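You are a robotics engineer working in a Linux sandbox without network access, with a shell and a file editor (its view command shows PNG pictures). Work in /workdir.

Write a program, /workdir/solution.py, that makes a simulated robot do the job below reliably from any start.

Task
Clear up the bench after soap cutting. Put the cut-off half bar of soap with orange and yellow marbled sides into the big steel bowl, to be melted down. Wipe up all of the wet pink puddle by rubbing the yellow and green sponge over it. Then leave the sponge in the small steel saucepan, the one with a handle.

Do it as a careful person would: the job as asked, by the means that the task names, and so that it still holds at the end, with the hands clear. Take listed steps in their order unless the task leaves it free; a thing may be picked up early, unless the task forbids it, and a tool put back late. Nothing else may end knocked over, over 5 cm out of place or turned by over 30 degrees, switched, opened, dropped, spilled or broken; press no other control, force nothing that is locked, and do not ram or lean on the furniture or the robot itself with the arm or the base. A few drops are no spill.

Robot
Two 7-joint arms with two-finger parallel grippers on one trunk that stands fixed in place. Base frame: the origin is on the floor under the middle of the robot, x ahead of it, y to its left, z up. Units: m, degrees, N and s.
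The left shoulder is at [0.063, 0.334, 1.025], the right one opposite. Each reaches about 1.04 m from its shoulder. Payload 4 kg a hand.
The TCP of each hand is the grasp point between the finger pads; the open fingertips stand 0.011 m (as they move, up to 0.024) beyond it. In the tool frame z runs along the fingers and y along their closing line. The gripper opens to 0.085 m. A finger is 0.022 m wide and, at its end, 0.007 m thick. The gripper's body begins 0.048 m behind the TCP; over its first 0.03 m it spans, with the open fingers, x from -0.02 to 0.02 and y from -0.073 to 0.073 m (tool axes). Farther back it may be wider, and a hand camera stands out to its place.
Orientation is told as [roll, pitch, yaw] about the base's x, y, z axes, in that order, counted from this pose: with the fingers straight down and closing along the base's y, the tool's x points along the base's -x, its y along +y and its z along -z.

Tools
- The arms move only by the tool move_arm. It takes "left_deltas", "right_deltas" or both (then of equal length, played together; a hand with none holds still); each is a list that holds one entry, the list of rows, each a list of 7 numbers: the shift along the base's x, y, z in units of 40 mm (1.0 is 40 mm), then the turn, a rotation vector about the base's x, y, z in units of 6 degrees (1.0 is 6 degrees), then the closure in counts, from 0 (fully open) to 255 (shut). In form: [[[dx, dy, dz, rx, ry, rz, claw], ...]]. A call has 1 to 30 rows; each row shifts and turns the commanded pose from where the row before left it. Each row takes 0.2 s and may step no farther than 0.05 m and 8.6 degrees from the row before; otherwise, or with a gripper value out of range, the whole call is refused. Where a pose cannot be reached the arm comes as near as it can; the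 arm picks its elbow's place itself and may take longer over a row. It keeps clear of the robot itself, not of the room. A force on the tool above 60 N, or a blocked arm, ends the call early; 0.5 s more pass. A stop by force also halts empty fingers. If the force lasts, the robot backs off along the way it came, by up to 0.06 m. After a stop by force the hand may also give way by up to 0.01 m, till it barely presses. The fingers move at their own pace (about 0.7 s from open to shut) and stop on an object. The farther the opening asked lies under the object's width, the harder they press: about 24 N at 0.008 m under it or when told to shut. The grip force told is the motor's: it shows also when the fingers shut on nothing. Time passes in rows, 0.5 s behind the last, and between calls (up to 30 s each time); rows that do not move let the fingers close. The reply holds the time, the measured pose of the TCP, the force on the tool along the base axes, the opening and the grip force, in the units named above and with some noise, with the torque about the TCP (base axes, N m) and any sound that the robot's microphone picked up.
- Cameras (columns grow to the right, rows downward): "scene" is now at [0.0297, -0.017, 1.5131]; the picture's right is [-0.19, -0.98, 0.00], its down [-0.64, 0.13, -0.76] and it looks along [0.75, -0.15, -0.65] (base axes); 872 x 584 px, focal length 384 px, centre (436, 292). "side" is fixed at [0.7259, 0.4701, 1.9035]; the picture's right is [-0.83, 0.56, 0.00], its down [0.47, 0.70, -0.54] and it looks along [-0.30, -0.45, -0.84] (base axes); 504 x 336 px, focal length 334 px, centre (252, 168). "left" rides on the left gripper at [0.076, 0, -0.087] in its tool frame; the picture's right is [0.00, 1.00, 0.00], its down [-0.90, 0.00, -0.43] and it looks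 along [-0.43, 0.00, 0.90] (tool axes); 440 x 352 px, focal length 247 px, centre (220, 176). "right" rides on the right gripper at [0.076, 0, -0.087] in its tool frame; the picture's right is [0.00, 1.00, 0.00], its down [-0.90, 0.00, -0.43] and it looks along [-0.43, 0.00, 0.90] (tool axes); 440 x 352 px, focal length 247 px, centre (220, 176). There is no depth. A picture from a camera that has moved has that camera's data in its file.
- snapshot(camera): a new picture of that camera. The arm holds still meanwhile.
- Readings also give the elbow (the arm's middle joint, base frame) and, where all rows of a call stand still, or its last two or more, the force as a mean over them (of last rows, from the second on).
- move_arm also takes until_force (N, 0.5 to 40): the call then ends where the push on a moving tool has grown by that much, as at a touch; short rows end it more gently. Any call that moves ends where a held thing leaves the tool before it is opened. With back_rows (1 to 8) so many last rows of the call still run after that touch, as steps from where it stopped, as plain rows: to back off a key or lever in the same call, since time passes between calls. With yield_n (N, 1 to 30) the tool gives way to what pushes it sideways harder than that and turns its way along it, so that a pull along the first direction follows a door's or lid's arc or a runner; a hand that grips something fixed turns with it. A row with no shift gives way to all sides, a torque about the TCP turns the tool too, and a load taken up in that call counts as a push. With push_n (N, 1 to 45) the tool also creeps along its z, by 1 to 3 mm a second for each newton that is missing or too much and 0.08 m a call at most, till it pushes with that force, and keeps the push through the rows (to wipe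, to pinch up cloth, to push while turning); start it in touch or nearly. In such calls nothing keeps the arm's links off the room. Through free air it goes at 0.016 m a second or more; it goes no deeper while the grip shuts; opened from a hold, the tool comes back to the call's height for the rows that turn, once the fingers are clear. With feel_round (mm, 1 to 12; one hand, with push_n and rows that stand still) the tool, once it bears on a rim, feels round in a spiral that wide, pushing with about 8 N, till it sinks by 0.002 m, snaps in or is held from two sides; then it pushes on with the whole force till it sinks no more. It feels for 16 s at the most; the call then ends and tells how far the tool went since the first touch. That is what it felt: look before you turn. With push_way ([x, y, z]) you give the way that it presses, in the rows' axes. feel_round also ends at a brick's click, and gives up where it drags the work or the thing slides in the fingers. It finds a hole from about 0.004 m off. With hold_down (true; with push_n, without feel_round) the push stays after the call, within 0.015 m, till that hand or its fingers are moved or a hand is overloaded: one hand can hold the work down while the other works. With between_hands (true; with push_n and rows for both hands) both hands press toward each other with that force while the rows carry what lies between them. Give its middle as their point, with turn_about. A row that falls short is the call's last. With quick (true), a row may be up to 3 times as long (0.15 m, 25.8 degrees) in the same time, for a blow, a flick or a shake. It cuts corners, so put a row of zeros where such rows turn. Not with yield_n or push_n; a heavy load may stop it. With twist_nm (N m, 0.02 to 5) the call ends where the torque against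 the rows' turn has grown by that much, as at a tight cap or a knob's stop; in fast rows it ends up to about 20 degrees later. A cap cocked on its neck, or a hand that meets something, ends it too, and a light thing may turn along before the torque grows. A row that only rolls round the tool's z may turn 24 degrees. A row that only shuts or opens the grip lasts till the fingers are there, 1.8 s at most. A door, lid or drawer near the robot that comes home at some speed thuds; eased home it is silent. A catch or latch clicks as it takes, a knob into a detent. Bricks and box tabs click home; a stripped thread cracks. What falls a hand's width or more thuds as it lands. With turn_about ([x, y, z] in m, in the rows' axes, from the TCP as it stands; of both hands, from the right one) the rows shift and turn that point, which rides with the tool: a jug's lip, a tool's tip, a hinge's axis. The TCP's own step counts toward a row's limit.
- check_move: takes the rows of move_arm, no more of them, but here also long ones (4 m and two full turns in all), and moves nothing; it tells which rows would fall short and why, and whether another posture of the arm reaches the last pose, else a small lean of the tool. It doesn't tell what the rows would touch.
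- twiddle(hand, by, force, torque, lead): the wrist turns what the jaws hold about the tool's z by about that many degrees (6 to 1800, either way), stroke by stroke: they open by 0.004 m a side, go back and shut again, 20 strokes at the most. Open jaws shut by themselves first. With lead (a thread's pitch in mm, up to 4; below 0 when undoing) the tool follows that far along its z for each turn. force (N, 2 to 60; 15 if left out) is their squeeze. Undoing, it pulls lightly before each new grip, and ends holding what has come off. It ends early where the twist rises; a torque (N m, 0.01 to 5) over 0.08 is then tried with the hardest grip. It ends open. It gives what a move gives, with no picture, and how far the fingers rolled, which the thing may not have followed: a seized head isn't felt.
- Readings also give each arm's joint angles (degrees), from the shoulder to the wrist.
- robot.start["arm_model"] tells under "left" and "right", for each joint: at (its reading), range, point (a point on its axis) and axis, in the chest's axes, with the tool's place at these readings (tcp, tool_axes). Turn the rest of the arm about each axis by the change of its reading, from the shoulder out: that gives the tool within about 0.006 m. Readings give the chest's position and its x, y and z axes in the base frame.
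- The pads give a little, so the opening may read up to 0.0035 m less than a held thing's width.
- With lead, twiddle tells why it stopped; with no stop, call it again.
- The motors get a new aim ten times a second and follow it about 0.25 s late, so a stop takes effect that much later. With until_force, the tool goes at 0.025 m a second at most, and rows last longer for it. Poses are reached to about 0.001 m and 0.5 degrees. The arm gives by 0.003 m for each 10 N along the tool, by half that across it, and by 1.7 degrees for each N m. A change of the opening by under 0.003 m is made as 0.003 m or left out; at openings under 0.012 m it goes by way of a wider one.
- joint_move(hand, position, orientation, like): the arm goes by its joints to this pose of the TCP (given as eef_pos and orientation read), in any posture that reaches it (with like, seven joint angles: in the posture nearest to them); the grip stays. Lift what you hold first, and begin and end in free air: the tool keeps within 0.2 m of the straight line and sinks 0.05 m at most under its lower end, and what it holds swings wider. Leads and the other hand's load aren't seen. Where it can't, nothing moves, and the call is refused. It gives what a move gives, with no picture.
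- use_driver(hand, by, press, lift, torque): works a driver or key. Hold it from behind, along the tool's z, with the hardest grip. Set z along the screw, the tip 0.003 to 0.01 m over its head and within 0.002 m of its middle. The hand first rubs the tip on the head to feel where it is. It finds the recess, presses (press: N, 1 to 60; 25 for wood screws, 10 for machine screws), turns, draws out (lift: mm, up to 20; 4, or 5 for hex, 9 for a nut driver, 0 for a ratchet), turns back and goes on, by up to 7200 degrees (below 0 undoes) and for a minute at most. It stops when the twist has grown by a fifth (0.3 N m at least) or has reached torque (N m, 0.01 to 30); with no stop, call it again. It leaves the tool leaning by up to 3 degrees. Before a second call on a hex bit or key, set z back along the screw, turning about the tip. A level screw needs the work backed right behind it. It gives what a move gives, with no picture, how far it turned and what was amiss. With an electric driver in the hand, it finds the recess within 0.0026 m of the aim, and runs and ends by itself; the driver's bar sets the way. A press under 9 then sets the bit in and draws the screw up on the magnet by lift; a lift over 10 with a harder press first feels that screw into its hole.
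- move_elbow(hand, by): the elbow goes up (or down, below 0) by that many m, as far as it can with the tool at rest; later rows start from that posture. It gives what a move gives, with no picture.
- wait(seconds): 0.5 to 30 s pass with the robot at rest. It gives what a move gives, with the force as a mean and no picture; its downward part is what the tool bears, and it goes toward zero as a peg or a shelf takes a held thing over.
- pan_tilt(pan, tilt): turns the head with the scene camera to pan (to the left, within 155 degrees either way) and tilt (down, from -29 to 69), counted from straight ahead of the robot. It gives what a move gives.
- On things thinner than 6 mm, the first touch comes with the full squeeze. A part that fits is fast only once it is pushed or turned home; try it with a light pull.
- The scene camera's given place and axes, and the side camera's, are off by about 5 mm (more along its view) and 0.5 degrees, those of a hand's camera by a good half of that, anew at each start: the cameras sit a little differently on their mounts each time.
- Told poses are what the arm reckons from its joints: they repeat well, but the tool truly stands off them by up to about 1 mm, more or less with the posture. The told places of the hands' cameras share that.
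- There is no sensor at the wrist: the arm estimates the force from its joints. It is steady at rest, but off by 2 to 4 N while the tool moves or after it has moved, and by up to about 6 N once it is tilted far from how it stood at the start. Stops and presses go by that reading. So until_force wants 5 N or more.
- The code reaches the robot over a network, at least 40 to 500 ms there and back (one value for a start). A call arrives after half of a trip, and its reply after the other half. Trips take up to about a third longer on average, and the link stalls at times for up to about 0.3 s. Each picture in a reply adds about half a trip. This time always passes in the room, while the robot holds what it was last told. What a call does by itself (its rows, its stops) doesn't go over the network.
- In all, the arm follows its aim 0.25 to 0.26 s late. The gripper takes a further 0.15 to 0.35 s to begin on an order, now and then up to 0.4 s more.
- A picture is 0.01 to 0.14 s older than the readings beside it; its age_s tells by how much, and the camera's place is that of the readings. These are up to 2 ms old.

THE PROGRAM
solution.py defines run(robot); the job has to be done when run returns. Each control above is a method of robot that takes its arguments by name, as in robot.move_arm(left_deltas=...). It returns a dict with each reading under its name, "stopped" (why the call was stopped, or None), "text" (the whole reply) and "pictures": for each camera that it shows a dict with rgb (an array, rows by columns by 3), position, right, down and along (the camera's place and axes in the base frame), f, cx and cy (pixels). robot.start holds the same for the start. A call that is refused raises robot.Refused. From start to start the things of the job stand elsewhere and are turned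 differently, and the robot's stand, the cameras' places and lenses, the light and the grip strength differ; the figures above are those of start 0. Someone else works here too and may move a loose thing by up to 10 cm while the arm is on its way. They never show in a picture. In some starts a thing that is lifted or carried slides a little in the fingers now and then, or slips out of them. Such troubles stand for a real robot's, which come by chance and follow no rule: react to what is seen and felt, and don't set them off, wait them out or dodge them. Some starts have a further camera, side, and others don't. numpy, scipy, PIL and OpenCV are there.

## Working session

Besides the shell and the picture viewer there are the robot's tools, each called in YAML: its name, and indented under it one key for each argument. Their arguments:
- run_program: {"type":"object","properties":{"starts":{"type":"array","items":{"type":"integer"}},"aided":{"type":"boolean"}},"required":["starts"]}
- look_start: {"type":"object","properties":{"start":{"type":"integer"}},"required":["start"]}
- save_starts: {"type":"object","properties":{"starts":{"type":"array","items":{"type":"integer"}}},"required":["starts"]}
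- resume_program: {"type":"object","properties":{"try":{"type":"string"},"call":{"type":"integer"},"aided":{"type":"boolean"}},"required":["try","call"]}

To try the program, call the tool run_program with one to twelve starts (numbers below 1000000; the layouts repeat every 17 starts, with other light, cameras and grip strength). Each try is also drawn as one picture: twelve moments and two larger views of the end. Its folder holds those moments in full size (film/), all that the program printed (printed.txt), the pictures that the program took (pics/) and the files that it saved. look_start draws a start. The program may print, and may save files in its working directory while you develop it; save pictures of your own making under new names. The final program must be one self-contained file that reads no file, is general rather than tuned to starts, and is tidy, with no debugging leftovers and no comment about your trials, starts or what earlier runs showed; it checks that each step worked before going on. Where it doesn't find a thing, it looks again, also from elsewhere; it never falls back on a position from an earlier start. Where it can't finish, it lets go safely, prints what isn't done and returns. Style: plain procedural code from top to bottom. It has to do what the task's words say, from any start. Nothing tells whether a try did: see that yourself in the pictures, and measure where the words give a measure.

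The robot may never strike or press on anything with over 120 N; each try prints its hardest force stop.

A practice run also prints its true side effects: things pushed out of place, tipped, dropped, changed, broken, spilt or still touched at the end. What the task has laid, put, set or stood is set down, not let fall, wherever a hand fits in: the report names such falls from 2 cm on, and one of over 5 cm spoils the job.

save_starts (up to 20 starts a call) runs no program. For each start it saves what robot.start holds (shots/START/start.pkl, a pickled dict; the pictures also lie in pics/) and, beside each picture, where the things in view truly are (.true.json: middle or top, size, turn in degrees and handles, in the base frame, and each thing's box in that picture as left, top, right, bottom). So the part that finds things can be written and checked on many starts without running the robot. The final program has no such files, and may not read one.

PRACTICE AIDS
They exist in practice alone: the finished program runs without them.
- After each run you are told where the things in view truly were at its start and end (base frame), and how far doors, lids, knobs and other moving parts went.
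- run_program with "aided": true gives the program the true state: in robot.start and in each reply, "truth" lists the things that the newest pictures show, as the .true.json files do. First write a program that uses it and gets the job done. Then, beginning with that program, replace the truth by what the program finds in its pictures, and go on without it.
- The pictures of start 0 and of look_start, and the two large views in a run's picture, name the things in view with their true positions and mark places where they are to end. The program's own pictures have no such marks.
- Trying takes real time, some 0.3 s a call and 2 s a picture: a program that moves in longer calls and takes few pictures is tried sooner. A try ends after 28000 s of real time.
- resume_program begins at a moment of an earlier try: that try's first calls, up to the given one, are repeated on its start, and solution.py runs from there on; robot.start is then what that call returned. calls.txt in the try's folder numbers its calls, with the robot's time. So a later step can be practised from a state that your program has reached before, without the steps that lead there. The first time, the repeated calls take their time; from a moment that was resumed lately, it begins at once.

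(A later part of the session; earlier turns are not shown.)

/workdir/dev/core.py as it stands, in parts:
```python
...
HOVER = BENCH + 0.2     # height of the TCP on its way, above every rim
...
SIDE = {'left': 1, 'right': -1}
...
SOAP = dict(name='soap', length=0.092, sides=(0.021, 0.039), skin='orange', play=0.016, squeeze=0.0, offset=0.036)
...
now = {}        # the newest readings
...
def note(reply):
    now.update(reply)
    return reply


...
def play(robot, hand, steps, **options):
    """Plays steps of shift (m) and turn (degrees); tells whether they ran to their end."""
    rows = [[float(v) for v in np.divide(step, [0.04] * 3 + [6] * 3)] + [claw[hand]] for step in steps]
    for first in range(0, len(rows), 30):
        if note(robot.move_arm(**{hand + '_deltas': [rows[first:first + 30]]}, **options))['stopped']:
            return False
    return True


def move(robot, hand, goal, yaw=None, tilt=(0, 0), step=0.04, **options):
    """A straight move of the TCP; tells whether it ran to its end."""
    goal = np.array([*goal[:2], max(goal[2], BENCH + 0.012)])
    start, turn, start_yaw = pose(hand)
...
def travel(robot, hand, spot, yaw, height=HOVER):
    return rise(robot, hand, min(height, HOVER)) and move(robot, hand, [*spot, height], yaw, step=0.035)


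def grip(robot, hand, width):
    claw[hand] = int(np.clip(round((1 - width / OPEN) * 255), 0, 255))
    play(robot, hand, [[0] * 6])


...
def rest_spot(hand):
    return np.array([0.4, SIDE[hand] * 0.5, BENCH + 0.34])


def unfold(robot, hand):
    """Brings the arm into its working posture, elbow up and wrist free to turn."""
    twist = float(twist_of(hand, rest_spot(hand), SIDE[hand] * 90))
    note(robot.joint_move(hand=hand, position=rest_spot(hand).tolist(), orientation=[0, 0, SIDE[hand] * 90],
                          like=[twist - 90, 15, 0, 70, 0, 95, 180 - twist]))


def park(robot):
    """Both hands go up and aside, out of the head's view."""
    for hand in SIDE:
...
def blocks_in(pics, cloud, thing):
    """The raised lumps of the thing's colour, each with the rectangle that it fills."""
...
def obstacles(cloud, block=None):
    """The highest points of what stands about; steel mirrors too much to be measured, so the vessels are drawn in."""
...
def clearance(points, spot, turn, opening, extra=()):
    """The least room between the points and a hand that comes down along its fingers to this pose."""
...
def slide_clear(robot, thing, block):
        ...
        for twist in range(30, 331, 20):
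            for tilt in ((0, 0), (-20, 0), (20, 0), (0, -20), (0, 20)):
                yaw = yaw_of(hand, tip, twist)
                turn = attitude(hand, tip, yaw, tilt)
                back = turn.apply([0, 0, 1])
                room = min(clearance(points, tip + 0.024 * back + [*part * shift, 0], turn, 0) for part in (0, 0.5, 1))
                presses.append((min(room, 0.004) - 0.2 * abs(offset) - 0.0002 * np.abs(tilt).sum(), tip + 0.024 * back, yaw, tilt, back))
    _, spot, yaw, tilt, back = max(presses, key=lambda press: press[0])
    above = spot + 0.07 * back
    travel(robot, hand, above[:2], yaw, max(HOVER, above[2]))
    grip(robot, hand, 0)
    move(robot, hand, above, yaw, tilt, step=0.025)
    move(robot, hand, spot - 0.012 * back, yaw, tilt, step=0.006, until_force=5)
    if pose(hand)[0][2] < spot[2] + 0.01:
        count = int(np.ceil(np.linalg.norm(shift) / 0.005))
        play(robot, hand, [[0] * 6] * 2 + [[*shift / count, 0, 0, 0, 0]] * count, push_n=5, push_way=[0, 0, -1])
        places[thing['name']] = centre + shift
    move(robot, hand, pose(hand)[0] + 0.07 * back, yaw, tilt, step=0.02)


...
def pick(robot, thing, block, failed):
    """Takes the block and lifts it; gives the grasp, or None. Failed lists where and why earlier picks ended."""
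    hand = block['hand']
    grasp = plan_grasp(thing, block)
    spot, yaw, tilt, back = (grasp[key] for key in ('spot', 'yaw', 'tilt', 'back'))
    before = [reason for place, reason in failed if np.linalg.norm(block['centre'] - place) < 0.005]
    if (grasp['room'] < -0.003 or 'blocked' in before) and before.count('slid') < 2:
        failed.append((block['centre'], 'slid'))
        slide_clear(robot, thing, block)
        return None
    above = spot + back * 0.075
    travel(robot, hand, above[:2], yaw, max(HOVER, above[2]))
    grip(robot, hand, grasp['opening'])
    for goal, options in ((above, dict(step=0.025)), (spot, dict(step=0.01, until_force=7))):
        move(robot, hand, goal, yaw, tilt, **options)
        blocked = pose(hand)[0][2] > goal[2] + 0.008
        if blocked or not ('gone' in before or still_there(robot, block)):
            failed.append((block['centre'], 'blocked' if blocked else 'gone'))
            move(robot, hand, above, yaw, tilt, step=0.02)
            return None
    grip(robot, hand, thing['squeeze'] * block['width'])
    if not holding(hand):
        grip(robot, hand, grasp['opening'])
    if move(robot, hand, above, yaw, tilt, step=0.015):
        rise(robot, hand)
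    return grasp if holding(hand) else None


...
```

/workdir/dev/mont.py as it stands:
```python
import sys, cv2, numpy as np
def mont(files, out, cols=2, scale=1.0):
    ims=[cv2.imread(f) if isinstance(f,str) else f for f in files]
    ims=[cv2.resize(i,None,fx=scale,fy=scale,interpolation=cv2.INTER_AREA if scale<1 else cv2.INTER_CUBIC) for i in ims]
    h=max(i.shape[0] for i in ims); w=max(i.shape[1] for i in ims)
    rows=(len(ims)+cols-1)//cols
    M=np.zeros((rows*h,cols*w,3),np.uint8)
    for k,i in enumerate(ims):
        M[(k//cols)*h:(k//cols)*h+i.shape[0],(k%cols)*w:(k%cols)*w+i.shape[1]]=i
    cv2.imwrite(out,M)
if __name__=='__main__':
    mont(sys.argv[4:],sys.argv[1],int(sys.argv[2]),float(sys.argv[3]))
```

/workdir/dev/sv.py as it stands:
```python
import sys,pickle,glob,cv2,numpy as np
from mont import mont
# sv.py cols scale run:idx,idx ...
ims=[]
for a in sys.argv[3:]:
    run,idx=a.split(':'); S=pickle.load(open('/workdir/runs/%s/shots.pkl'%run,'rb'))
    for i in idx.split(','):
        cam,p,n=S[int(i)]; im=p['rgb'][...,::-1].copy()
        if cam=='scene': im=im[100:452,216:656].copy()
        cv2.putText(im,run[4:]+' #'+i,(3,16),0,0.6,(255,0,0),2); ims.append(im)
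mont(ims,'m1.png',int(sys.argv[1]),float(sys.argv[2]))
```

run_program:
  starts: [0,4,13,14,1,2]

```text
start 0: the program ran to its end; ended at 222 s after 124 calls; force stops 0; side effects: none; picture: runs/015_start0/film.png
truly, at the start (base frame, m): marbled soap half bar middle [0.496, 0.359, 0.879], turned -90.0 degrees; steel mixing bowl middle [0.593, 0.007, 0.922], turned 178.0 degrees; sponge middle [0.534, -0.271, 0.876]; milk pan middle [0.536, -0.498, 0.909], turned -56.0 degrees; tar soap bar middle [0.54, 0.217, 0.9], turned -90.0 degrees; tar soap bar middle [0.536, 0.211, 0.873], turned -90.0 degrees; plain soap bar middle [0.579, 0.373, 0.929], turned -90.0 degrees; charcoal soap bar middle [0.63, 0.299, 0.893], turned -90.0 degrees
truly, at the end (base frame, m): marbled soap half bar middle [0.589, 0.006, 0.883], turned -83.0 degrees; steel mixing bowl middle [0.593, 0.007, 0.922], turned 178.0 degrees; sponge middle [0.493, -0.439, 0.881]; milk pan middle [0.536, -0.498, 0.909], turned -56.0 degrees; clay soap bar middle [0.558, 0.514, 0.893], turned -90.0 degrees; plain soap bar middle [0.579, 0.373, 0.929], turned -90.0 degrees; clay soap bar middle [0.58, 0.514, 0.893], turned -90.0 degrees; plain soap bar middle [0.577, 0.39, 0.9], turned -90.0 degrees; rose soap bar middle [0.602, 0.515, 0.893], turned -90.0 degrees; rose soap bar middle [0.622, 0.514, 0.892], turned -90.0 degrees; plain soap bar middle [0.577, 0.391, 0.873], turned -90.0 degrees; rose soap bar middle [0.645, 0.514, 0.892], turned -90.0 degrees; sage soap bar middle [0.645, 0.41, 0.893], turned -90.0 degrees; rose soap bar middle [0.671, 0.515, 0.893], turned -90.0 degrees; sage soap bar middle [0.669, 0.409, 0.893], turned -90.0 degrees; oat soap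 bar middle [0.697, 0.515, 0.893], turned -90.0 degrees
truly, parts that move: press ram slides from 0 (shut) to 38 (open) mm: -0 at the start, -0 to -0 on the way, -0 at the end; press lever turns from 0 (shut) to 90 (open) degrees: -0 at the start, -0 to -0 on the way, -0 at the end; kitchen scale tare button slides from 0 (shut) to 2 (open) mm: -0 at the start, -0 to -0 on the way, -0 at the end

start 4: the program ran to its end; ended at 160 s after 102 calls; force stops 0; side effects: none; picture: runs/015_start4/film.png
truly, at the start (base frame, m): marbled soap half bar middle [0.445, 0.459, 0.879], turned -90.0 degrees; steel mixing bowl middle [0.57, 0.14, 0.922], turned -90.0 degrees; sponge middle [0.443, -0.147, 0.876]; milk pan middle [0.497, -0.623, 0.909], turned -66.0 degrees; tar soap bar middle [0.49, 0.317, 0.9], turned -90.0 degrees; tar soap bar middle [0.486, 0.311, 0.873], turned -90.0 degrees
truly, at the end (base frame, m): marbled soap half bar middle [0.565, 0.137, 0.883], turned -72.0 degrees; steel mixing bowl middle [0.57, 0.14, 0.922], turned -90.0 degrees; sponge middle [0.463, -0.555, 0.881]; milk pan middle [0.497, -0.623, 0.909], turned -66.0 degrees; plain soap bar middle [0.529, 0.473, 0.929], turned -90.0 degrees; plain soap bar middle [0.527, 0.49, 0.9], turned -90.0 degrees; clay soap bar middle [0.508, 0.614, 0.893], turned -90.0 degrees; plain soap bar middle [0.527, 0.491, 0.873], turned -90.0 degrees; clay soap bar middle [0.53, 0.614, 0.893], turned -90.0 degrees; tar soap bar middle [0.49, 0.317, 0.9], turned -90.0 degrees; rose soap bar middle [0.552, 0.615, 0.893], turned -90.0 degrees; sage soap bar middle [0.595, 0.51, 0.893], turned -90.0 degrees; charcoal soap bar middle [0.579, 0.399, 0.893], turned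 -90.0 degrees; rose soap bar middle [0.572, 0.614, 0.892], turned -90.0 degrees; sage soap bar middle [0.619, 0.509, 0.893], turned -90.0 degrees; rose soap bar middle [0.595, 0.614, 0.892], turned -90.0 degrees
truly, parts that move: press ram slides from 0 (shut) to 38 (open) mm: -0 at the start, -0 to -0 on the way, -0 at the end; press lever turns from 0 (shut) to 90 (open) degrees: -0 at the start, -0 to -0 on the way, -0 at the end; kitchen scale tare button slides from 0 (shut) to 2 (open) mm: -0 at the start, -0 to -0 on the way, -0 at the end

start 13: the program ran to its end; ended at 225 s after 124 calls; force stops 0; side effects: none; picture: runs/015_start13/film.png
truly, at the start (base frame, m): marbled soap half bar middle [0.451, 0.447, 0.879], turned -88.0 degrees; steel mixing bowl middle [0.527, 0.06, 0.922], turned -84.0 degrees; sponge middle [0.455, -0.181, 0.876]; milk pan middle [0.532, -0.476, 0.909], turned -10.0 degrees; tar soap bar middle [0.49, 0.267, 0.9], turned -90.0 degrees; tar soap bar middle [0.486, 0.261, 0.873], turned -90.0 degrees; charcoal soap bar middle [0.58, 0.349, 0.893], turned -90.0 degrees; plain soap bar middle [0.529, 0.423, 0.929], turned -90.0 degrees
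truly, at the end (base frame, m): marbled soap half bar middle [0.52, 0.057, 0.883], turned -83.0 degrees; steel mixing bowl middle [0.527, 0.06, 0.922], turned -84.0 degrees; sponge middle [0.454, -0.466, 0.881]; milk pan middle [0.532, -0.476, 0.909], turned -10.0 degrees; plain soap bar middle [0.529, 0.423, 0.929], turned -90.0 degrees; plain soap bar middle [0.527, 0.44, 0.9], turned -90.0 degrees; clay soap bar middle [0.508, 0.564, 0.893], turned -90.0 degrees; clay soap bar middle [0.53, 0.564, 0.893], turned -90.0 degrees; rose soap bar middle [0.552, 0.565, 0.893], turned -90.0 degrees; plain soap bar middle [0.527, 0.441, 0.873], turned -90.0 degrees; rose soap bar middle [0.572, 0.564, 0.892], turned -90.0 degrees; sage soap bar middle [0.595, 0.46, 0.893], turned -90.0 degrees; rose soap bar middle [0.595, 0.564, 0.892], turned -90.0 degrees; sage soap bar middle [0.619, 0.459, 0.893], turned -90.0 degrees; rose soap bar middle [0.621, 0.565, 0.893], turned -90.0 degrees; charcoal soap bar middle [0.58, 0.349, 0.893], turned -90.0 degrees
truly, parts that move: press ram slides from 0 (shut) to 38 (open) mm: -0 at the start, -0 to -0 on the way, -0 at the end; press lever turns from 0 (shut) to 90 (open) degrees: -0 at the start, -0 to -0 on the way, -0 at the end; kitchen scale tare button slides from 0 (shut) to 2 (open) mm: -0 at the start, -0 to -0 on the way, -0 at the end

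start 14: the program ran to its end; ended at 212 s after 163 calls; force stops 0; side effects: none; picture: runs/015_start14/film.png
truly, at the start (base frame, m): marbled soap half bar middle [0.521, 0.419, 0.879], turned 87.0 degrees; steel mixing bowl middle [0.67, 0.09, 0.922], turned -90.0 degrees; sponge middle [0.549, -0.142, 0.876]; milk pan middle [0.612, -0.407, 0.909], turned 141.0 degrees; tar soap bar middle [0.59, 0.267, 0.9], turned -90.0 degrees; tar soap bar middle [0.586, 0.261, 0.873], turned -90.0 degrees
truly, at the end (base frame, m): marbled soap half bar middle [0.661, 0.087, 0.883], turned 107.0 degrees; steel mixing bowl middle [0.669, 0.091, 0.922], turned -92.0 degrees; sponge middle [0.664, -0.461, 0.881]; milk pan middle [0.612, -0.407, 0.909], turned 141.0 degrees; plain soap bar middle [0.629, 0.423, 0.929], turned -90.0 degrees; clay soap bar middle [0.608, 0.564, 0.893], turned -90.0 degrees; plain soap bar middle [0.627, 0.44, 0.9], turned -90.0 degrees; clay soap bar middle [0.63, 0.564, 0.893], turned -90.0 degrees; plain soap bar middle [0.627, 0.441, 0.873], turned -90.0 degrees; rose soap bar middle [0.652, 0.565, 0.893], turned -90.0 degrees; rose soap bar middle [0.672, 0.564, 0.892], turned -90.0 degrees; tar soap bar middle [0.59, 0.267, 0.9], turned -90.0 degrees; sage soap bar middle [0.695, 0.46, 0.893], turned -90.0 degrees; rose soap bar middle [0.695, 0.564, 0.892], turned -90.0 degrees; charcoal soap bar middle [0.68, 0.349, 0.893], turned -90.0 degrees; sage soap bar middle [0.719, 0.459, 0.893], turned -90.0 degrees
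truly, parts that move: press ram slides from 0 (shut) to 38 (open) mm: -0 at the start, -0 to -0 on the way, -0 at the end; press lever turns from 0 (shut) to 90 (open) degrees: -0 at the start, -0 to -0 on the way, -0 at the end; kitchen scale tare button slides from 0 (shut) to 2 (open) mm: -0 at the start, -0 to -0 on the way, -0 at the end; pink pigment pump slides from 0 (shut) to 13 (open) mm: -0 at the start, -0 to -0 on the way, -0 at the end

start 1: the program ran to its end; ended at 188 s after 118 calls; force stops 0; side effects: none; picture: runs/015_start1/film.png
truly, at the start (base frame, m): marbled soap half bar middle [0.431, 0.471, 0.879], turned -95.0 degrees; steel mixing bowl middle [0.57, 0.09, 0.922], turned -90.0 degrees; sponge middle [0.465, -0.142, 0.876]; milk pan middle [0.521, -0.418, 0.909], turned -142.0 degrees; tar soap bar middle [0.49, 0.267, 0.9], turned -90.0 degrees; tar soap bar middle [0.486, 0.261, 0.873], turned -90.0 degrees; plain soap bar middle [0.529, 0.423, 0.929], turned -90.0 degrees; charcoal soap bar middle [0.579, 0.349, 0.893], turned -90.0 degrees; plain soap bar middle [0.527, 0.44, 0.9], turned -90.0 degrees; plum soap bar middle [0.615, 0.352, 0.894], turned -90.0 degrees
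truly, at the end (base frame, m): marbled soap half bar middle [0.565, 0.092, 0.883], turned -77.0 degrees; steel mixing bowl middle [0.57, 0.09, 0.922], turned -90.0 degrees; sponge middle [0.578, -0.381, 0.881]; milk pan middle [0.521, -0.418, 0.909], turned -142.0 degrees; plain soap bar middle [0.529, 0.423, 0.929], turned -90.0 degrees; plain soap bar middle [0.527, 0.44, 0.9], turned -90.0 degrees; clay soap bar middle [0.508, 0.564, 0.893], turned -90.0 degrees; clay soap bar middle [0.53, 0.564, 0.893], turned -90.0 degrees; rose soap bar middle [0.552, 0.565, 0.893], turned -90.0 degrees; plain soap bar middle [0.527, 0.441, 0.873], turned -90.0 degrees; rose soap bar middle [0.572, 0.564, 0.892], turned -90.0 degrees; sage soap bar middle [0.595, 0.46, 0.893], turned -90.0 degrees; rose soap bar middle [0.595, 0.564, 0.892], turned -90.0 degrees; sage soap bar middle [0.619, 0.459, 0.893], turned -90.0 degrees; rose soap bar middle [0.621, 0.565, 0.893], turned -90.0 degrees; charcoal soap bar middle [0.579, 0.349, 0.893], turned -90.0 degrees
truly, parts that move: press ram slides from 0 (shut) to 38 (open) mm: -0 at the start, -0 to -0 on the way, -0 at the end; press lever turns from 0 (shut) to 90 (open) degrees: -0 at the start, -0 to -0 on the way, -0 at the end; kitchen scale tare button slides from 0 (shut) to 2 (open) mm: -0 at the start, -0 to -0 on the way, -0 at the end

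start 2: the program ran to its end; ended at 181 s after 102 calls; force stops 0; side effects: none; picture: runs/015_start2/film.png
truly, at the start (base frame, m): marbled soap half bar middle [0.439, 0.398, 0.879], turned -113.0 degrees; steel mixing bowl middle [0.57, 0.09, 0.922], turned -90.0 degrees; sponge middle [0.439, -0.109, 0.876]; milk pan middle [0.475, -0.349, 0.909], turned -109.0 degrees; tar soap bar middle [0.49, 0.267, 0.9], turned -90.0 degrees; tar soap bar middle [0.486, 0.261, 0.873], turned -90.0 degrees; plain soap bar middle [0.529, 0.423, 0.929], turned -90.0 degrees; charcoal soap bar middle [0.58, 0.349, 0.893], turned -90.0 degrees; plum soap bar middle [0.615, 0.351, 0.894], turned -90.0 degrees; plain soap bar middle [0.527, 0.44, 0.9], turned -90.0 degrees
truly, at the end (base frame, m): marbled soap half bar middle [0.566, 0.088, 0.883], turned -77.0 degrees; steel mixing bowl middle [0.57, 0.09, 0.922], turned -90.0 degrees; sponge middle [0.501, -0.285, 0.881]; milk pan middle [0.475, -0.349, 0.909], turned -109.0 degrees; plain soap bar middle [0.529, 0.423, 0.929], turned -90.0 degrees; plain soap bar middle [0.527, 0.44, 0.9], turned -90.0 degrees; clay soap bar middle [0.508, 0.564, 0.893], turned -90.0 degrees; clay soap bar middle [0.53, 0.564, 0.893], turned -90.0 degrees; rose soap bar middle [0.552, 0.565, 0.893], turned -90.0 degrees; plain soap bar middle [0.527, 0.441, 0.873], turned -90.0 degrees; rose soap bar middle [0.572, 0.564, 0.892], turned -90.0 degrees; sage soap bar middle [0.595, 0.46, 0.893], turned -90.0 degrees; rose soap bar middle [0.595, 0.564, 0.892], turned -90.0 degrees; sage soap bar middle [0.619, 0.459, 0.893], turned -90.0 degrees; rose soap bar middle [0.621, 0.565, 0.893], turned -90.0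 degrees; charcoal soap bar middle [0.58, 0.349, 0.893], turned -90.0 degrees
truly, parts that move: press ram slides from 0 (shut) to 38 (open) mm: -0 at the start, -0 to -0 on the way, -0 at the end; press lever turns from 0 (shut) to 90 (open) degrees: -0 at the start, -0 to -0 on the way, -0 at the end; kitchen scale tare button slides from 0 (shut) to 2 (open) mm: -0 at the start, -0 to -0 on the way, -0 at the end
```

```bash
cd /workdir && python3 dev/ev.py '015_*'; for d in runs/015_*; do echo $d; cat $d/printed.txt | head -5; done
```

```text
015_start0 G#5(r5 o9 l[-6 0]) MOVED#7(0.011) NOPICK G#13(r8 o0 l[0 0]) h1 t905 put IN G#27(r18 o0 l[0 0]) t901 t901 dry h-5 h-5 t905 put IN
015_start1 G#5(r5 o18 l[0 0]) SLIP#7@0.976 NOPICK G#10(r8 o0 l[-6 0]) h1 t911 put IN G#24(r29 o0 l[0 0]) t902 t901 dry h-8 h-8 t906 put IN
015_start2 G#5(r7 o0 l[0 0]) h-1 t905 put IN G#19(r11 o0 l[0 0]) t900 t901 dry h-6 h-7 t905 put IN
015_start4 G#5(r3 o0 l[-6 0]) h2 t904 put IN G#19(r5 o-9 l[0 0]) t902 t899 dry h-13 h-12 t905 put IN
015_start13 G#5(r5 o18 l[-6 0]) MOVED#7(0.222) NOPICK G#13(r20 o0 l[0 0]) h5 t905 put IN G#27(r26 o0 l[0 0]) t901 t901 dry h-6 h-6 t905 put IN
015_start14 G#5(r8 o0 l[0 0]) MOVED#7(0.584) NOPICK G#16(r4 o18 l[0 0]) SLIP#18@0.964 NOPICK G#21(r4 o9 l[0 0]) SLIP#23@0.966 NOPICK G#26(r5 o9 l[0 0]) h10 t906 put IN G#40(r45 o0 l[0 0]) t902 t900 dry h-6 h-6 t903 put IN
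runs/015_start0
runs/015_start1
runs/015_start13
runs/015_start14
runs/015_start2
runs/015_start4
```

View /workdir/runs/015_start14/film.png

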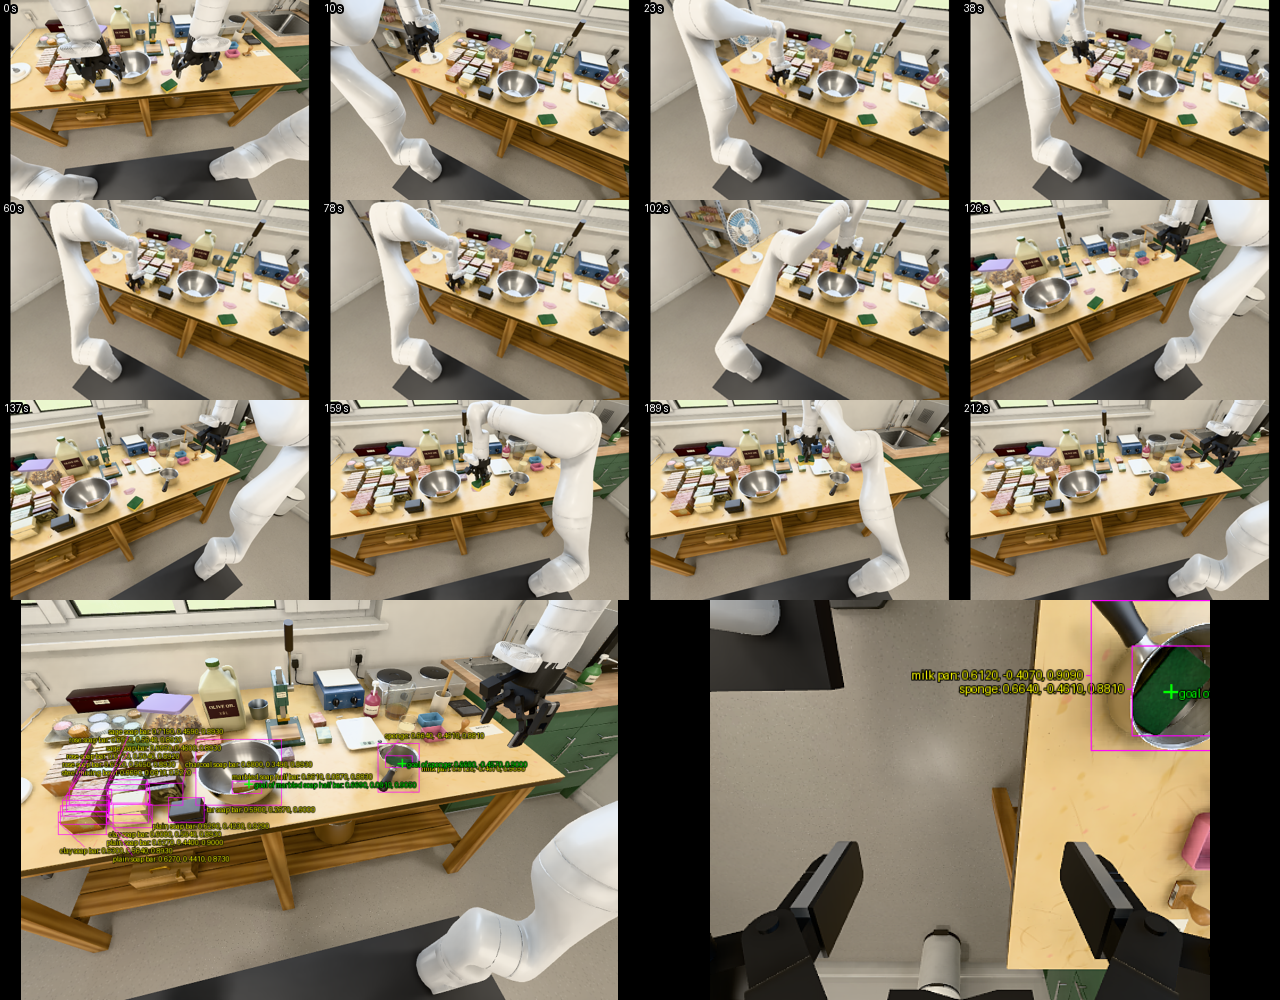

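```bash
cd /workdir && grep -n -E "#1[6-9] |#2[0-9] |#3[0-2] " runs/015_start14/out.txt | cut -c1-260 | head -80
```

```text
48:  47.0 #16 scan[[0.538 0.470]] -> [[{} {} {}] arr(53733, 3)]
49:  47.0 #16 blocks_in[] -> [{centre=[0.535 0.477] yaw=68 length=0.088 width=0.018 top=0.899}]
50:  47.0 #16 measure[[0.518 0.409]] -> {centre=[0.535 0.477] yaw=68 length=0.092 width=0.018 top=0.899}
51:  47.0 #16 lies_in[] -> False
52:  47.0 #16 plan_grasp[] -> {room=0.004 spot=[0.528 0.460 0.899] yaw=68 tilt=[0 0] opening=0.034 offset=0.018}
53:  53.4 #16 move[[0.528 0.460 1.060] 68] -> True at [0.529 0.461 1.059] [ 0.  0. 68.] F[ 1. -2. -1.] w0.085 f0 
54:  54.9 #16 grip[0.034] -> None at [0.530 0.461 1.059] [ 0.  0. 68.] F[ 0. -1. -1.] w0.035 f0 
55:  56.3 #16 move[[0.528 0.460 0.974] 68 [0 0]] -> True at [0.527 0.461 0.974] [ 0.  0. 68.] F[-0. -2.  0.] w0.035 f0 
56:  56.3 #17 match_top[] -> [0.794 [0.531 0.471] 68]
57:  56.3 #17 still_there[] -> True
58:  59.9 #17 move[[0.528 0.460 0.899] 68 [0 0]] -> True at [0.528 0.460 0.899] [-0. -0. 68.] F[-0. -1.  2.] w0.035 f0 
59:  59.9 #18 match_top[] -> [0.723 [0.529 0.471] 68]
60:  59.9 #18 still_there[] -> True
61:  61.4 #18 grip[0.000] -> None at [0.528 0.460 0.900] [-0. -0. 68.] F[-0. -1.  2.] w0.022 f39 
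62:  62.7 #18 move[[0.528 0.460 0.974] 68 [0 0]] -> False at [0.528 0.460 0.964] [-0. -0. 68.] F[-1. -2. -1.] w0.000 f31 stopped in row 5 (left hand): the held thing left the tool; the comman
63:  62.7 #18 pick[] -> None
65:  64.1 #18 move[[0.528 0.460 1.060]] -> True at [0.528 0.460 1.061] [-0.  0. 68.] F[ 1. -1. -2.] w0.000 f32 
66:  66.0 #18 grip[0.085] -> None at [0.528 0.460 1.061] [-0.  0. 68.] F[ 1. -2. -1.] w0.085 f0 
67:  67.2 #18 move[[0.570 0.480 1.080] 87.205] -> True at [0.570 0.480 1.080] [ 0. -0. 87.] F[-1. -1. -1.] w0.085 f0 
68:  68.5 #19 move[[0.500 0.484 1.080] 87.205] -> True at [0.500 0.485 1.080] [-0.  0. 87.] F[ 2. -0.  0.] w0.085 f0 
69:  69.5 #20 move[[0.537 0.527 1.080] 87.205] -> True at [0.537 0.527 1.080] [ 0.  0. 87.] F[-0. -1. -1.] w0.085 f0 
70:  69.5 #21 scan[[0.535 0.477]] -> [[{} {} {}] arr(51481, 3)]
71:  69.5 #21 blocks_in[] -> [{centre=[0.530 0.467] yaw=69 length=0.088 width=0.021 top=0.896}]
72:  69.5 #21 measure[[0.535 0.477]] -> {centre=[0.530 0.467] yaw=69 length=0.092 width=0.021 top=0.899}
73:  69.5 #21 lies_in[] -> False
74:  69.5 #21 plan_grasp[] -> {room=0.004 spot=[0.527 0.458 0.901] yaw=69 tilt=[0 0] opening=0.037 offset=0.009}
75:  71.2 #21 move[[0.527 0.458 1.060] 69] -> True at [0.527 0.458 1.060] [ 0. -0. 69.] F[ 1. -0. -0.] w0.085 f0 
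76:  72.8 #21 grip[0.037] -> None at [0.527 0.458 1.060] [ 0. -0. 69.] F[ 1.  0. -0.] w0.037 f0 
77:  74.2 #21 move[[0.527 0.458 0.976] 69 [0 0]] -> True at [0.528 0.459 0.976] [-0.  0. 69.] F[0. 0. 1.] w0.037 f0 
78:  74.2 #22 match_top[] -> [0.915 [0.528 0.467] 69]
79:  74.2 #22 still_there[] -> True
80:  77.8 #22 move[[0.527 0.458 0.901] 69 [0 0]] -> True at [0.526 0.459 0.901] [ 0. -0. 69.] F[-0. -1.  2.] w0.037 f0 
81:  77.8 #23 match_top[] -> [0.801 [0.528 0.467] 69]
82:  77.8 #23 still_there[] -> True
83:  79.0 #23 grip[0.000] -> None at [0.526 0.459 0.902] [-0. -0. 69.] F[ 0. -1.  2.] w0.022 f39 
84:  80.4 #23 move[[0.527 0.458 0.976] 69 [0 0]] -> False at [0.527 0.458 0.966] [ 0. -0. 69.] F[ 0. -1. -1.] w0.000 f30 stopped in row 5 (left hand): the held thing left the tool; the comman
85:  80.4 #23 pick[] -> None
87:  81.9 #23 move[[0.527 0.458 1.060]] -> True at [0.527 0.458 1.061] [ 0. -0. 69.] F[ 0. -1. -1.] w0.000 f30 
88:  83.6 #23 grip[0.085] -> None at [0.527 0.458 1.060] [ 0. -0. 69.] F[-0. -0. -1.] w0.085 f0 
89:  84.8 #23 move[[0.566 0.470 1.080] 86.223] -> True at [0.566 0.470 1.080] [ 0.  0. 86.] F[ 0. -2. -1.] w0.085 f0 
90:  86.0 #24 move[[0.496 0.474 1.080] 86.223] -> True at [0.495 0.474 1.080] [-0. -0. 86.] F[ 1. -1.  0.] w0.085 f0 
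91:  87.1 #25 move[[0.534 0.517 1.080] 86.223] -> True at [0.535 0.517 1.079] [ 0. -0. 86.] F[-1. -0.  0.] w0.085 f0 
92:  87.1 #26 scan[[0.530 0.467]] -> [[{} {} {}] arr(39178, 3)]
93:  87.1 #26 blocks_in[] -> [{centre=[0.527 0.462] yaw=68 length=0.088 width=0.019 top=0.897}]
94:  87.1 #26 measure[[0.530 0.467]] -> {centre=[0.527 0.462] yaw=68 length=0.092 width=0.019 top=0.899}
95:  87.1 #26 lies_in[] -> False
96:  87.1 #26 plan_grasp[] -> {room=0.005 spot=[0.524 0.454 0.901] yaw=68 tilt=[0 0] opening=0.035 offset=0.009}
97:  88.8 #26 move[[0.524 0.454 1.060] 68] -> True at [0.523 0.453 1.060] [-0. -0. 68.] F[ 0.  1. -0.] w0.085 f0 
98:  90.2 #26 grip[0.035] -> None at [0.524 0.452 1.060] [ 0.  0. 68.] F[ 0. -0. -1.] w0.035 f0 
99:  91.5 #26 move[[0.524 0.454 0.976] 68 [0 0]] -> True at [0.524 0.454 0.975] [ 0.  0. 68.] F[-0. -1. -0.] w0.035 f0 
100:  91.5 #27 match_top[] -> [0.848 [0.525 0.462] 68]
101:  91.5 #27 still_there[] -> True
102:  95.2 #27 move[[0.524 0.454 0.901] 68 [0 0]] -> True at [0.523 0.454 0.901] [ 0.  0. 68.] F[-1. -1.  1.] w0.035 f0 
103:  95.2 #28 match_top[] -> [0.738 [0.525 0.462] 68]
104:  95.2 #28 still_there[] -> True
105:  96.6 #28 grip[0.000] -> None at [0.523 0.454 0.901] [ 0.  0. 68.] F[-1. -0.  2.] w0.022 f39 
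106:  98.2 #28 move[[0.524 0.454 0.976] 68 [0 0]] -> True at [0.524 0.454 0.976] [ 0.  0. 68.] F[ 1. -1. -4.] w0.022 f39 
107:  99.5 #28 move[[0.524 0.454 1.060]] -> True at [0.523 0.453 1.060] [-0.  0. 68.] F[ 0. -1. -2.] w0.022 f39 
108:  99.5 #28 pick[] -> {room=0.005 spot=[0.524 0.454 0.901] yaw=68 tilt=[0 0] opening=0.035 offset=0.009}
109: 102.5 #28 move[[0.675 0.097 1.090] 89.250] -> True at [0.675 0.097 1.089] [-8.  3. 89.] F[ 1.  0. -2.] w0.022 f39 
110: 102.5 #29 peaks[] -> [[0.471 [0.662 0.084]]]
111: 102.5 #29 offset_in_hand[] -> 0.010
112: 103.7 #29 move[[0.662 0.074 1.070] 89.618 [0 0.000]] -> True at [0.662 0.074 1.071] [-6.  2. 89.] F[ 1. -0. -1.] w0.022 f39 
113: 104.6 #29 move[[0.662 0.074 1.045] 89.618 [0 0.000]] -> True at [0.661 0.074 1.044] [-4.  2. 90.] F[ 1. -2. -1.] w0.022 f38 
114: 111.1 #29 move[[0.662 0.074 0.881] 89.618 [0 0.000]] -> False at [0.662 0.074 0.906] [-0. -0. 90.] F[ 1. -1.  2.] w0.022 f38 stopped in row 19 (left hand): the force on the tool changed by as muc
115: 112.5 #29 grip[0.043] -> None at [0.662 0.074 0.906] [-0. -0. 90.] F[ 1. -1.  1.] w0.044 f0 
116: 115.2 #29 move[[0.662 0.074 1.060] 89.618] -> True at [0.662 0.074 1.060] [-4.  2. 90.] F[-0. -1. -1.] w0.044 f0 
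117: 115.2 #29 put_in[] -> True
119: 116.6 #29 grip[0.085] -> None at [0.662 0.074 1.059] [-4.  2. 90.] F[ 0. -2. -1.] w0.085 f0 
120: 118.3 #29 move[[0.691 0.053 1.080] 46.927] -> True at [0.691 0.053 1.081] [-12.  -4.  47.] F[ 2.  0. -0.] w0.085 f0 
121: 119.8 #30 move[[0.640 0.101 1.080] 46.927] -> True at [0.639 0.102 1.080] [-2. -0. 47.] F[ 1. -0.  1.] w0.085 f0 
122: 121.0 #31 move[[0.696 0.110 1.080] 46.927] -> True at [0.696 0.109 1.079] [-9. -4. 47.] F[-0. -1. -1.] w0.085 f0 
123: 121.0 #32 scan[[0.662 0.074]] -> [[{} {} {}] arr(10248, 3)]
124: 121.0 #32 blocks_in[] -> [{centre=[0.657 0.085] yaw=90 length=0.083 width=0.020 top=0.906}]
125: 121.0 #32 measure[[0.662 0.074]] -> {centre=[0.657 0.085] yaw=90 length=0.092 width=0.020 top=0.899}
126: 121.0 #32 peaks[] -> [[0.549 [0.671 0.091]]]
127: 121.0 #32 lies_in[] -> True
128: 124.5 #32 move[[0.400 0.500 1.200] 90] -> True at [0.399 0.501 1.201] [-0. -0. 90.] F[ 2. -1. -0.] w0.085 f0 
```

```bash
cd /workdir/dev && python3 sv.py 4 0.75 015_start14:5,7,16,18,21,23,26,28,29,32,40,45
```

```text
(no output)
```

View /workdir/dev/m1.png

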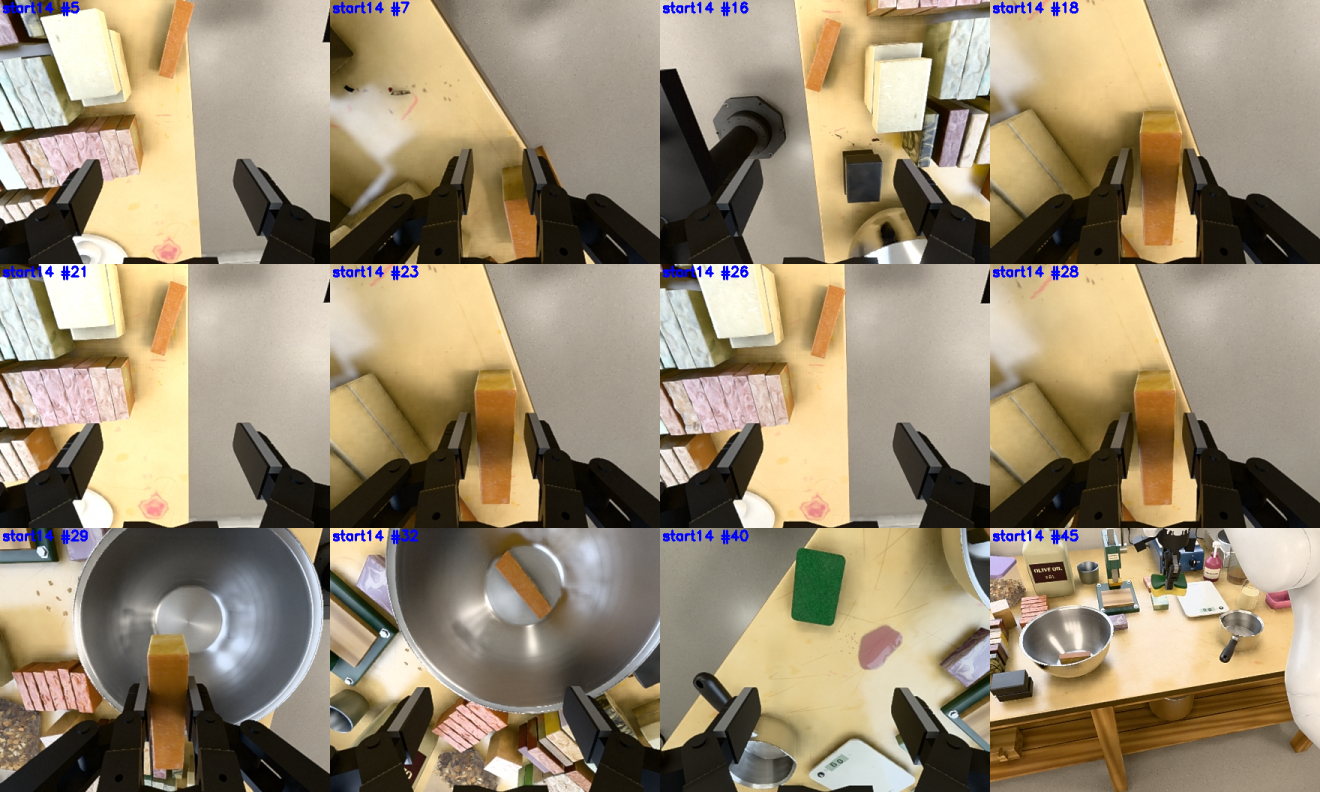

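```bash
cd /workdir/dev && cp core.py core_v15.py && python3 - <<'E'
import numpy as np, scipy, warnings
import core
from core import *
print(np.__version__, scipy.__version__)
e=np.zeros((0,3))
for name,f in [('kd',lambda:cKDTree(e).query(np.ones((3,3)),distance_upper_bound=.002)),('kd2',lambda:cKDTree(np.ones((3,3))).query(e)),
  ('obs',lambda:obstacles(e).shape),('obs2',lambda:obstacles(e,dict(centre=np.zeros(2),yaw=0,length=.09,width=.02,top=.9)).shape),
  ('cl',lambda:clearance(e,np.zeros(3),Rotation.identity(),.04)),('bl',lambda:blocks_in([],e,SOAP)),
  ('kd3',lambda:cKDTree(np.zeros((0,2))).query(np.ones(2)))]:
    try: print(name,f())
    except Exception as x: print(name,'ERR',repr(x))
E
sed -n 1,60p ../runs/015_start0/calls.txt | cut -c1-150 | head -12; cat ../runs/015_start0/out.txt | sed -n 1,12p | cut -c1-200
```

```text
2.3.5 1.16.1
kd (array([inf, inf, inf]), array([0, 0, 0]))
kd2 (array([], dtype=float64), array([], dtype=int64))
obs (0, 3)
obs2 (0, 3)
cl 1.0
bl []
kd3 (inf, 0)
1 3.7 s joint_move
2 10.8 s joint_move
3 12.4 s pan_tilt
4 12.8 s snapshot
5 15.2 s pan_tilt
6 15.6 s snapshot
7 17.5 s pan_tilt
8 17.8 s snapshot
9 19.8 s move_arm
10 22.2 s move_arm
11 22.5 s snapshot
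12 24.2 s move_arm
  12.4 #0 peaks[] -> [[0.729 [0.587 0.007]]]
  12.4 #0 peaks[] -> [[0.923 [0.497 -0.427]] [0.706 [0.831 -0.119]] [0.662 [0.703 0.295]] [0.647 [0.639 0.029]]]
  12.4 #0 note_vessels[] -> [bowl saucepan]
  15.2 #1 peaks[] -> [[0.722 [0.587 0.017]]]
  15.2 #1 peaks[] -> [[0.845 [0.493 -0.423]] [0.689 [0.771 0.619]] [0.689 [0.825 -0.109]] [0.645 [0.699 0.293]] [0.636 [0.645 0.765]] [0.625 [0.639 0.013]]]
  15.2 #1 note_vessels[] -> [bowl]
  17.5 #2 peaks[] -> [[0.874 [0.506 0.370]] [0.391 [0.554 0.546]] [0.354 [0.740 0.672]] [0.303 [0.856 0.272]]]
  17.5 scan #3
  19.8 #2 grip[0.085] -> None at [0.400 0.500 1.200] [ 0.  0. 90.] F[ 0. -0. -0.] w0.085 f0 
  22.2 #2 move[[0.541 0.366 1.080] 75.125] -> True at [0.542 0.365 1.079] [-0. -0. 75.] F[-1. -0.  0.] w0.085 f0 
  24.2 #3 move[[0.473 0.384 1.080] 75.125] -> True at [0.473 0.385 1.080] [-0.  0. 75.] F[ 1. -0. -0.] w0.085 f0 
  25.9 #4 move[[0.519 0.418 1.080] 75.125] -> True at [0.519 0.420 1.079] [ 0.  0. 75.] F[-0. -0. -0.] w0.085 f0 
```

```bash
cd /workdir/dev && python3 - <<'E'
s=open('core.py').read()
s=s.replace('''    for first in range(0, len(rows), 30):
        if note(robot.move_arm(**{hand + '_deltas': [rows[first:first + 30]]}, **options))['stopped']:
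            return False
    return True
''','''    for first in range(0, len(rows), 30):
        try:
            note(robot.move_arm(**{hand + '_deltas': [rows[first:first + 30]]}, **options))
        except robot.Refused:
            return False
        if now['stopped']:
            return False
    return True
''')
s=s.replace('''    note(robot.joint_move(hand=hand, position=rest_spot(hand).tolist(), orientation=[0, 0, SIDE[hand] * 90],
                          like=[twist - 90, 15, 0, 70, 0, 95, 180 - twist]))
''','''    try:
        note(robot.joint_move(hand=hand, position=rest_spot(hand).tolist(), orientation=[0, 0, SIDE[hand] * 90],
                              like=[twist - 90, 15, 0, 70, 0, 95, 180 - twist]))
    except robot.Refused:
        move(robot, hand, rest_spot(hand), SIDE[hand] * 90)
''')
s=s.replace('''    above = spot + back * 0.075
    travel(robot, hand, above[:2], yaw, max(HOVER, above[2]))
    grip(robot, hand, grasp['opening'])
''','''    above = spot + back * 0.075
    if not travel(robot, hand, above[:2], yaw, max(HOVER, above[2])):
        return None
    grip(robot, hand, grasp['opening'])
''')
s=s.replace('''    above = spot + 0.07 * back
    travel(robot, hand, above[:2], yaw, max(HOVER, above[2]))
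    grip(robot, hand, 0)
''','''    above = spot + 0.07 * back
    if not travel(robot, hand, above[:2], yaw, max(HOVER, above[2])):
        return
    grip(robot, hand, 0)
''')
open('core.py','w').write(s)
E
cat core.py tail.py > ../solution.py; grep -n "stopped" ../runs/015_start*/out.txt | grep -v "changed by\|left the tool" | cut -c1-250 | head
```

```text
(no output)
```

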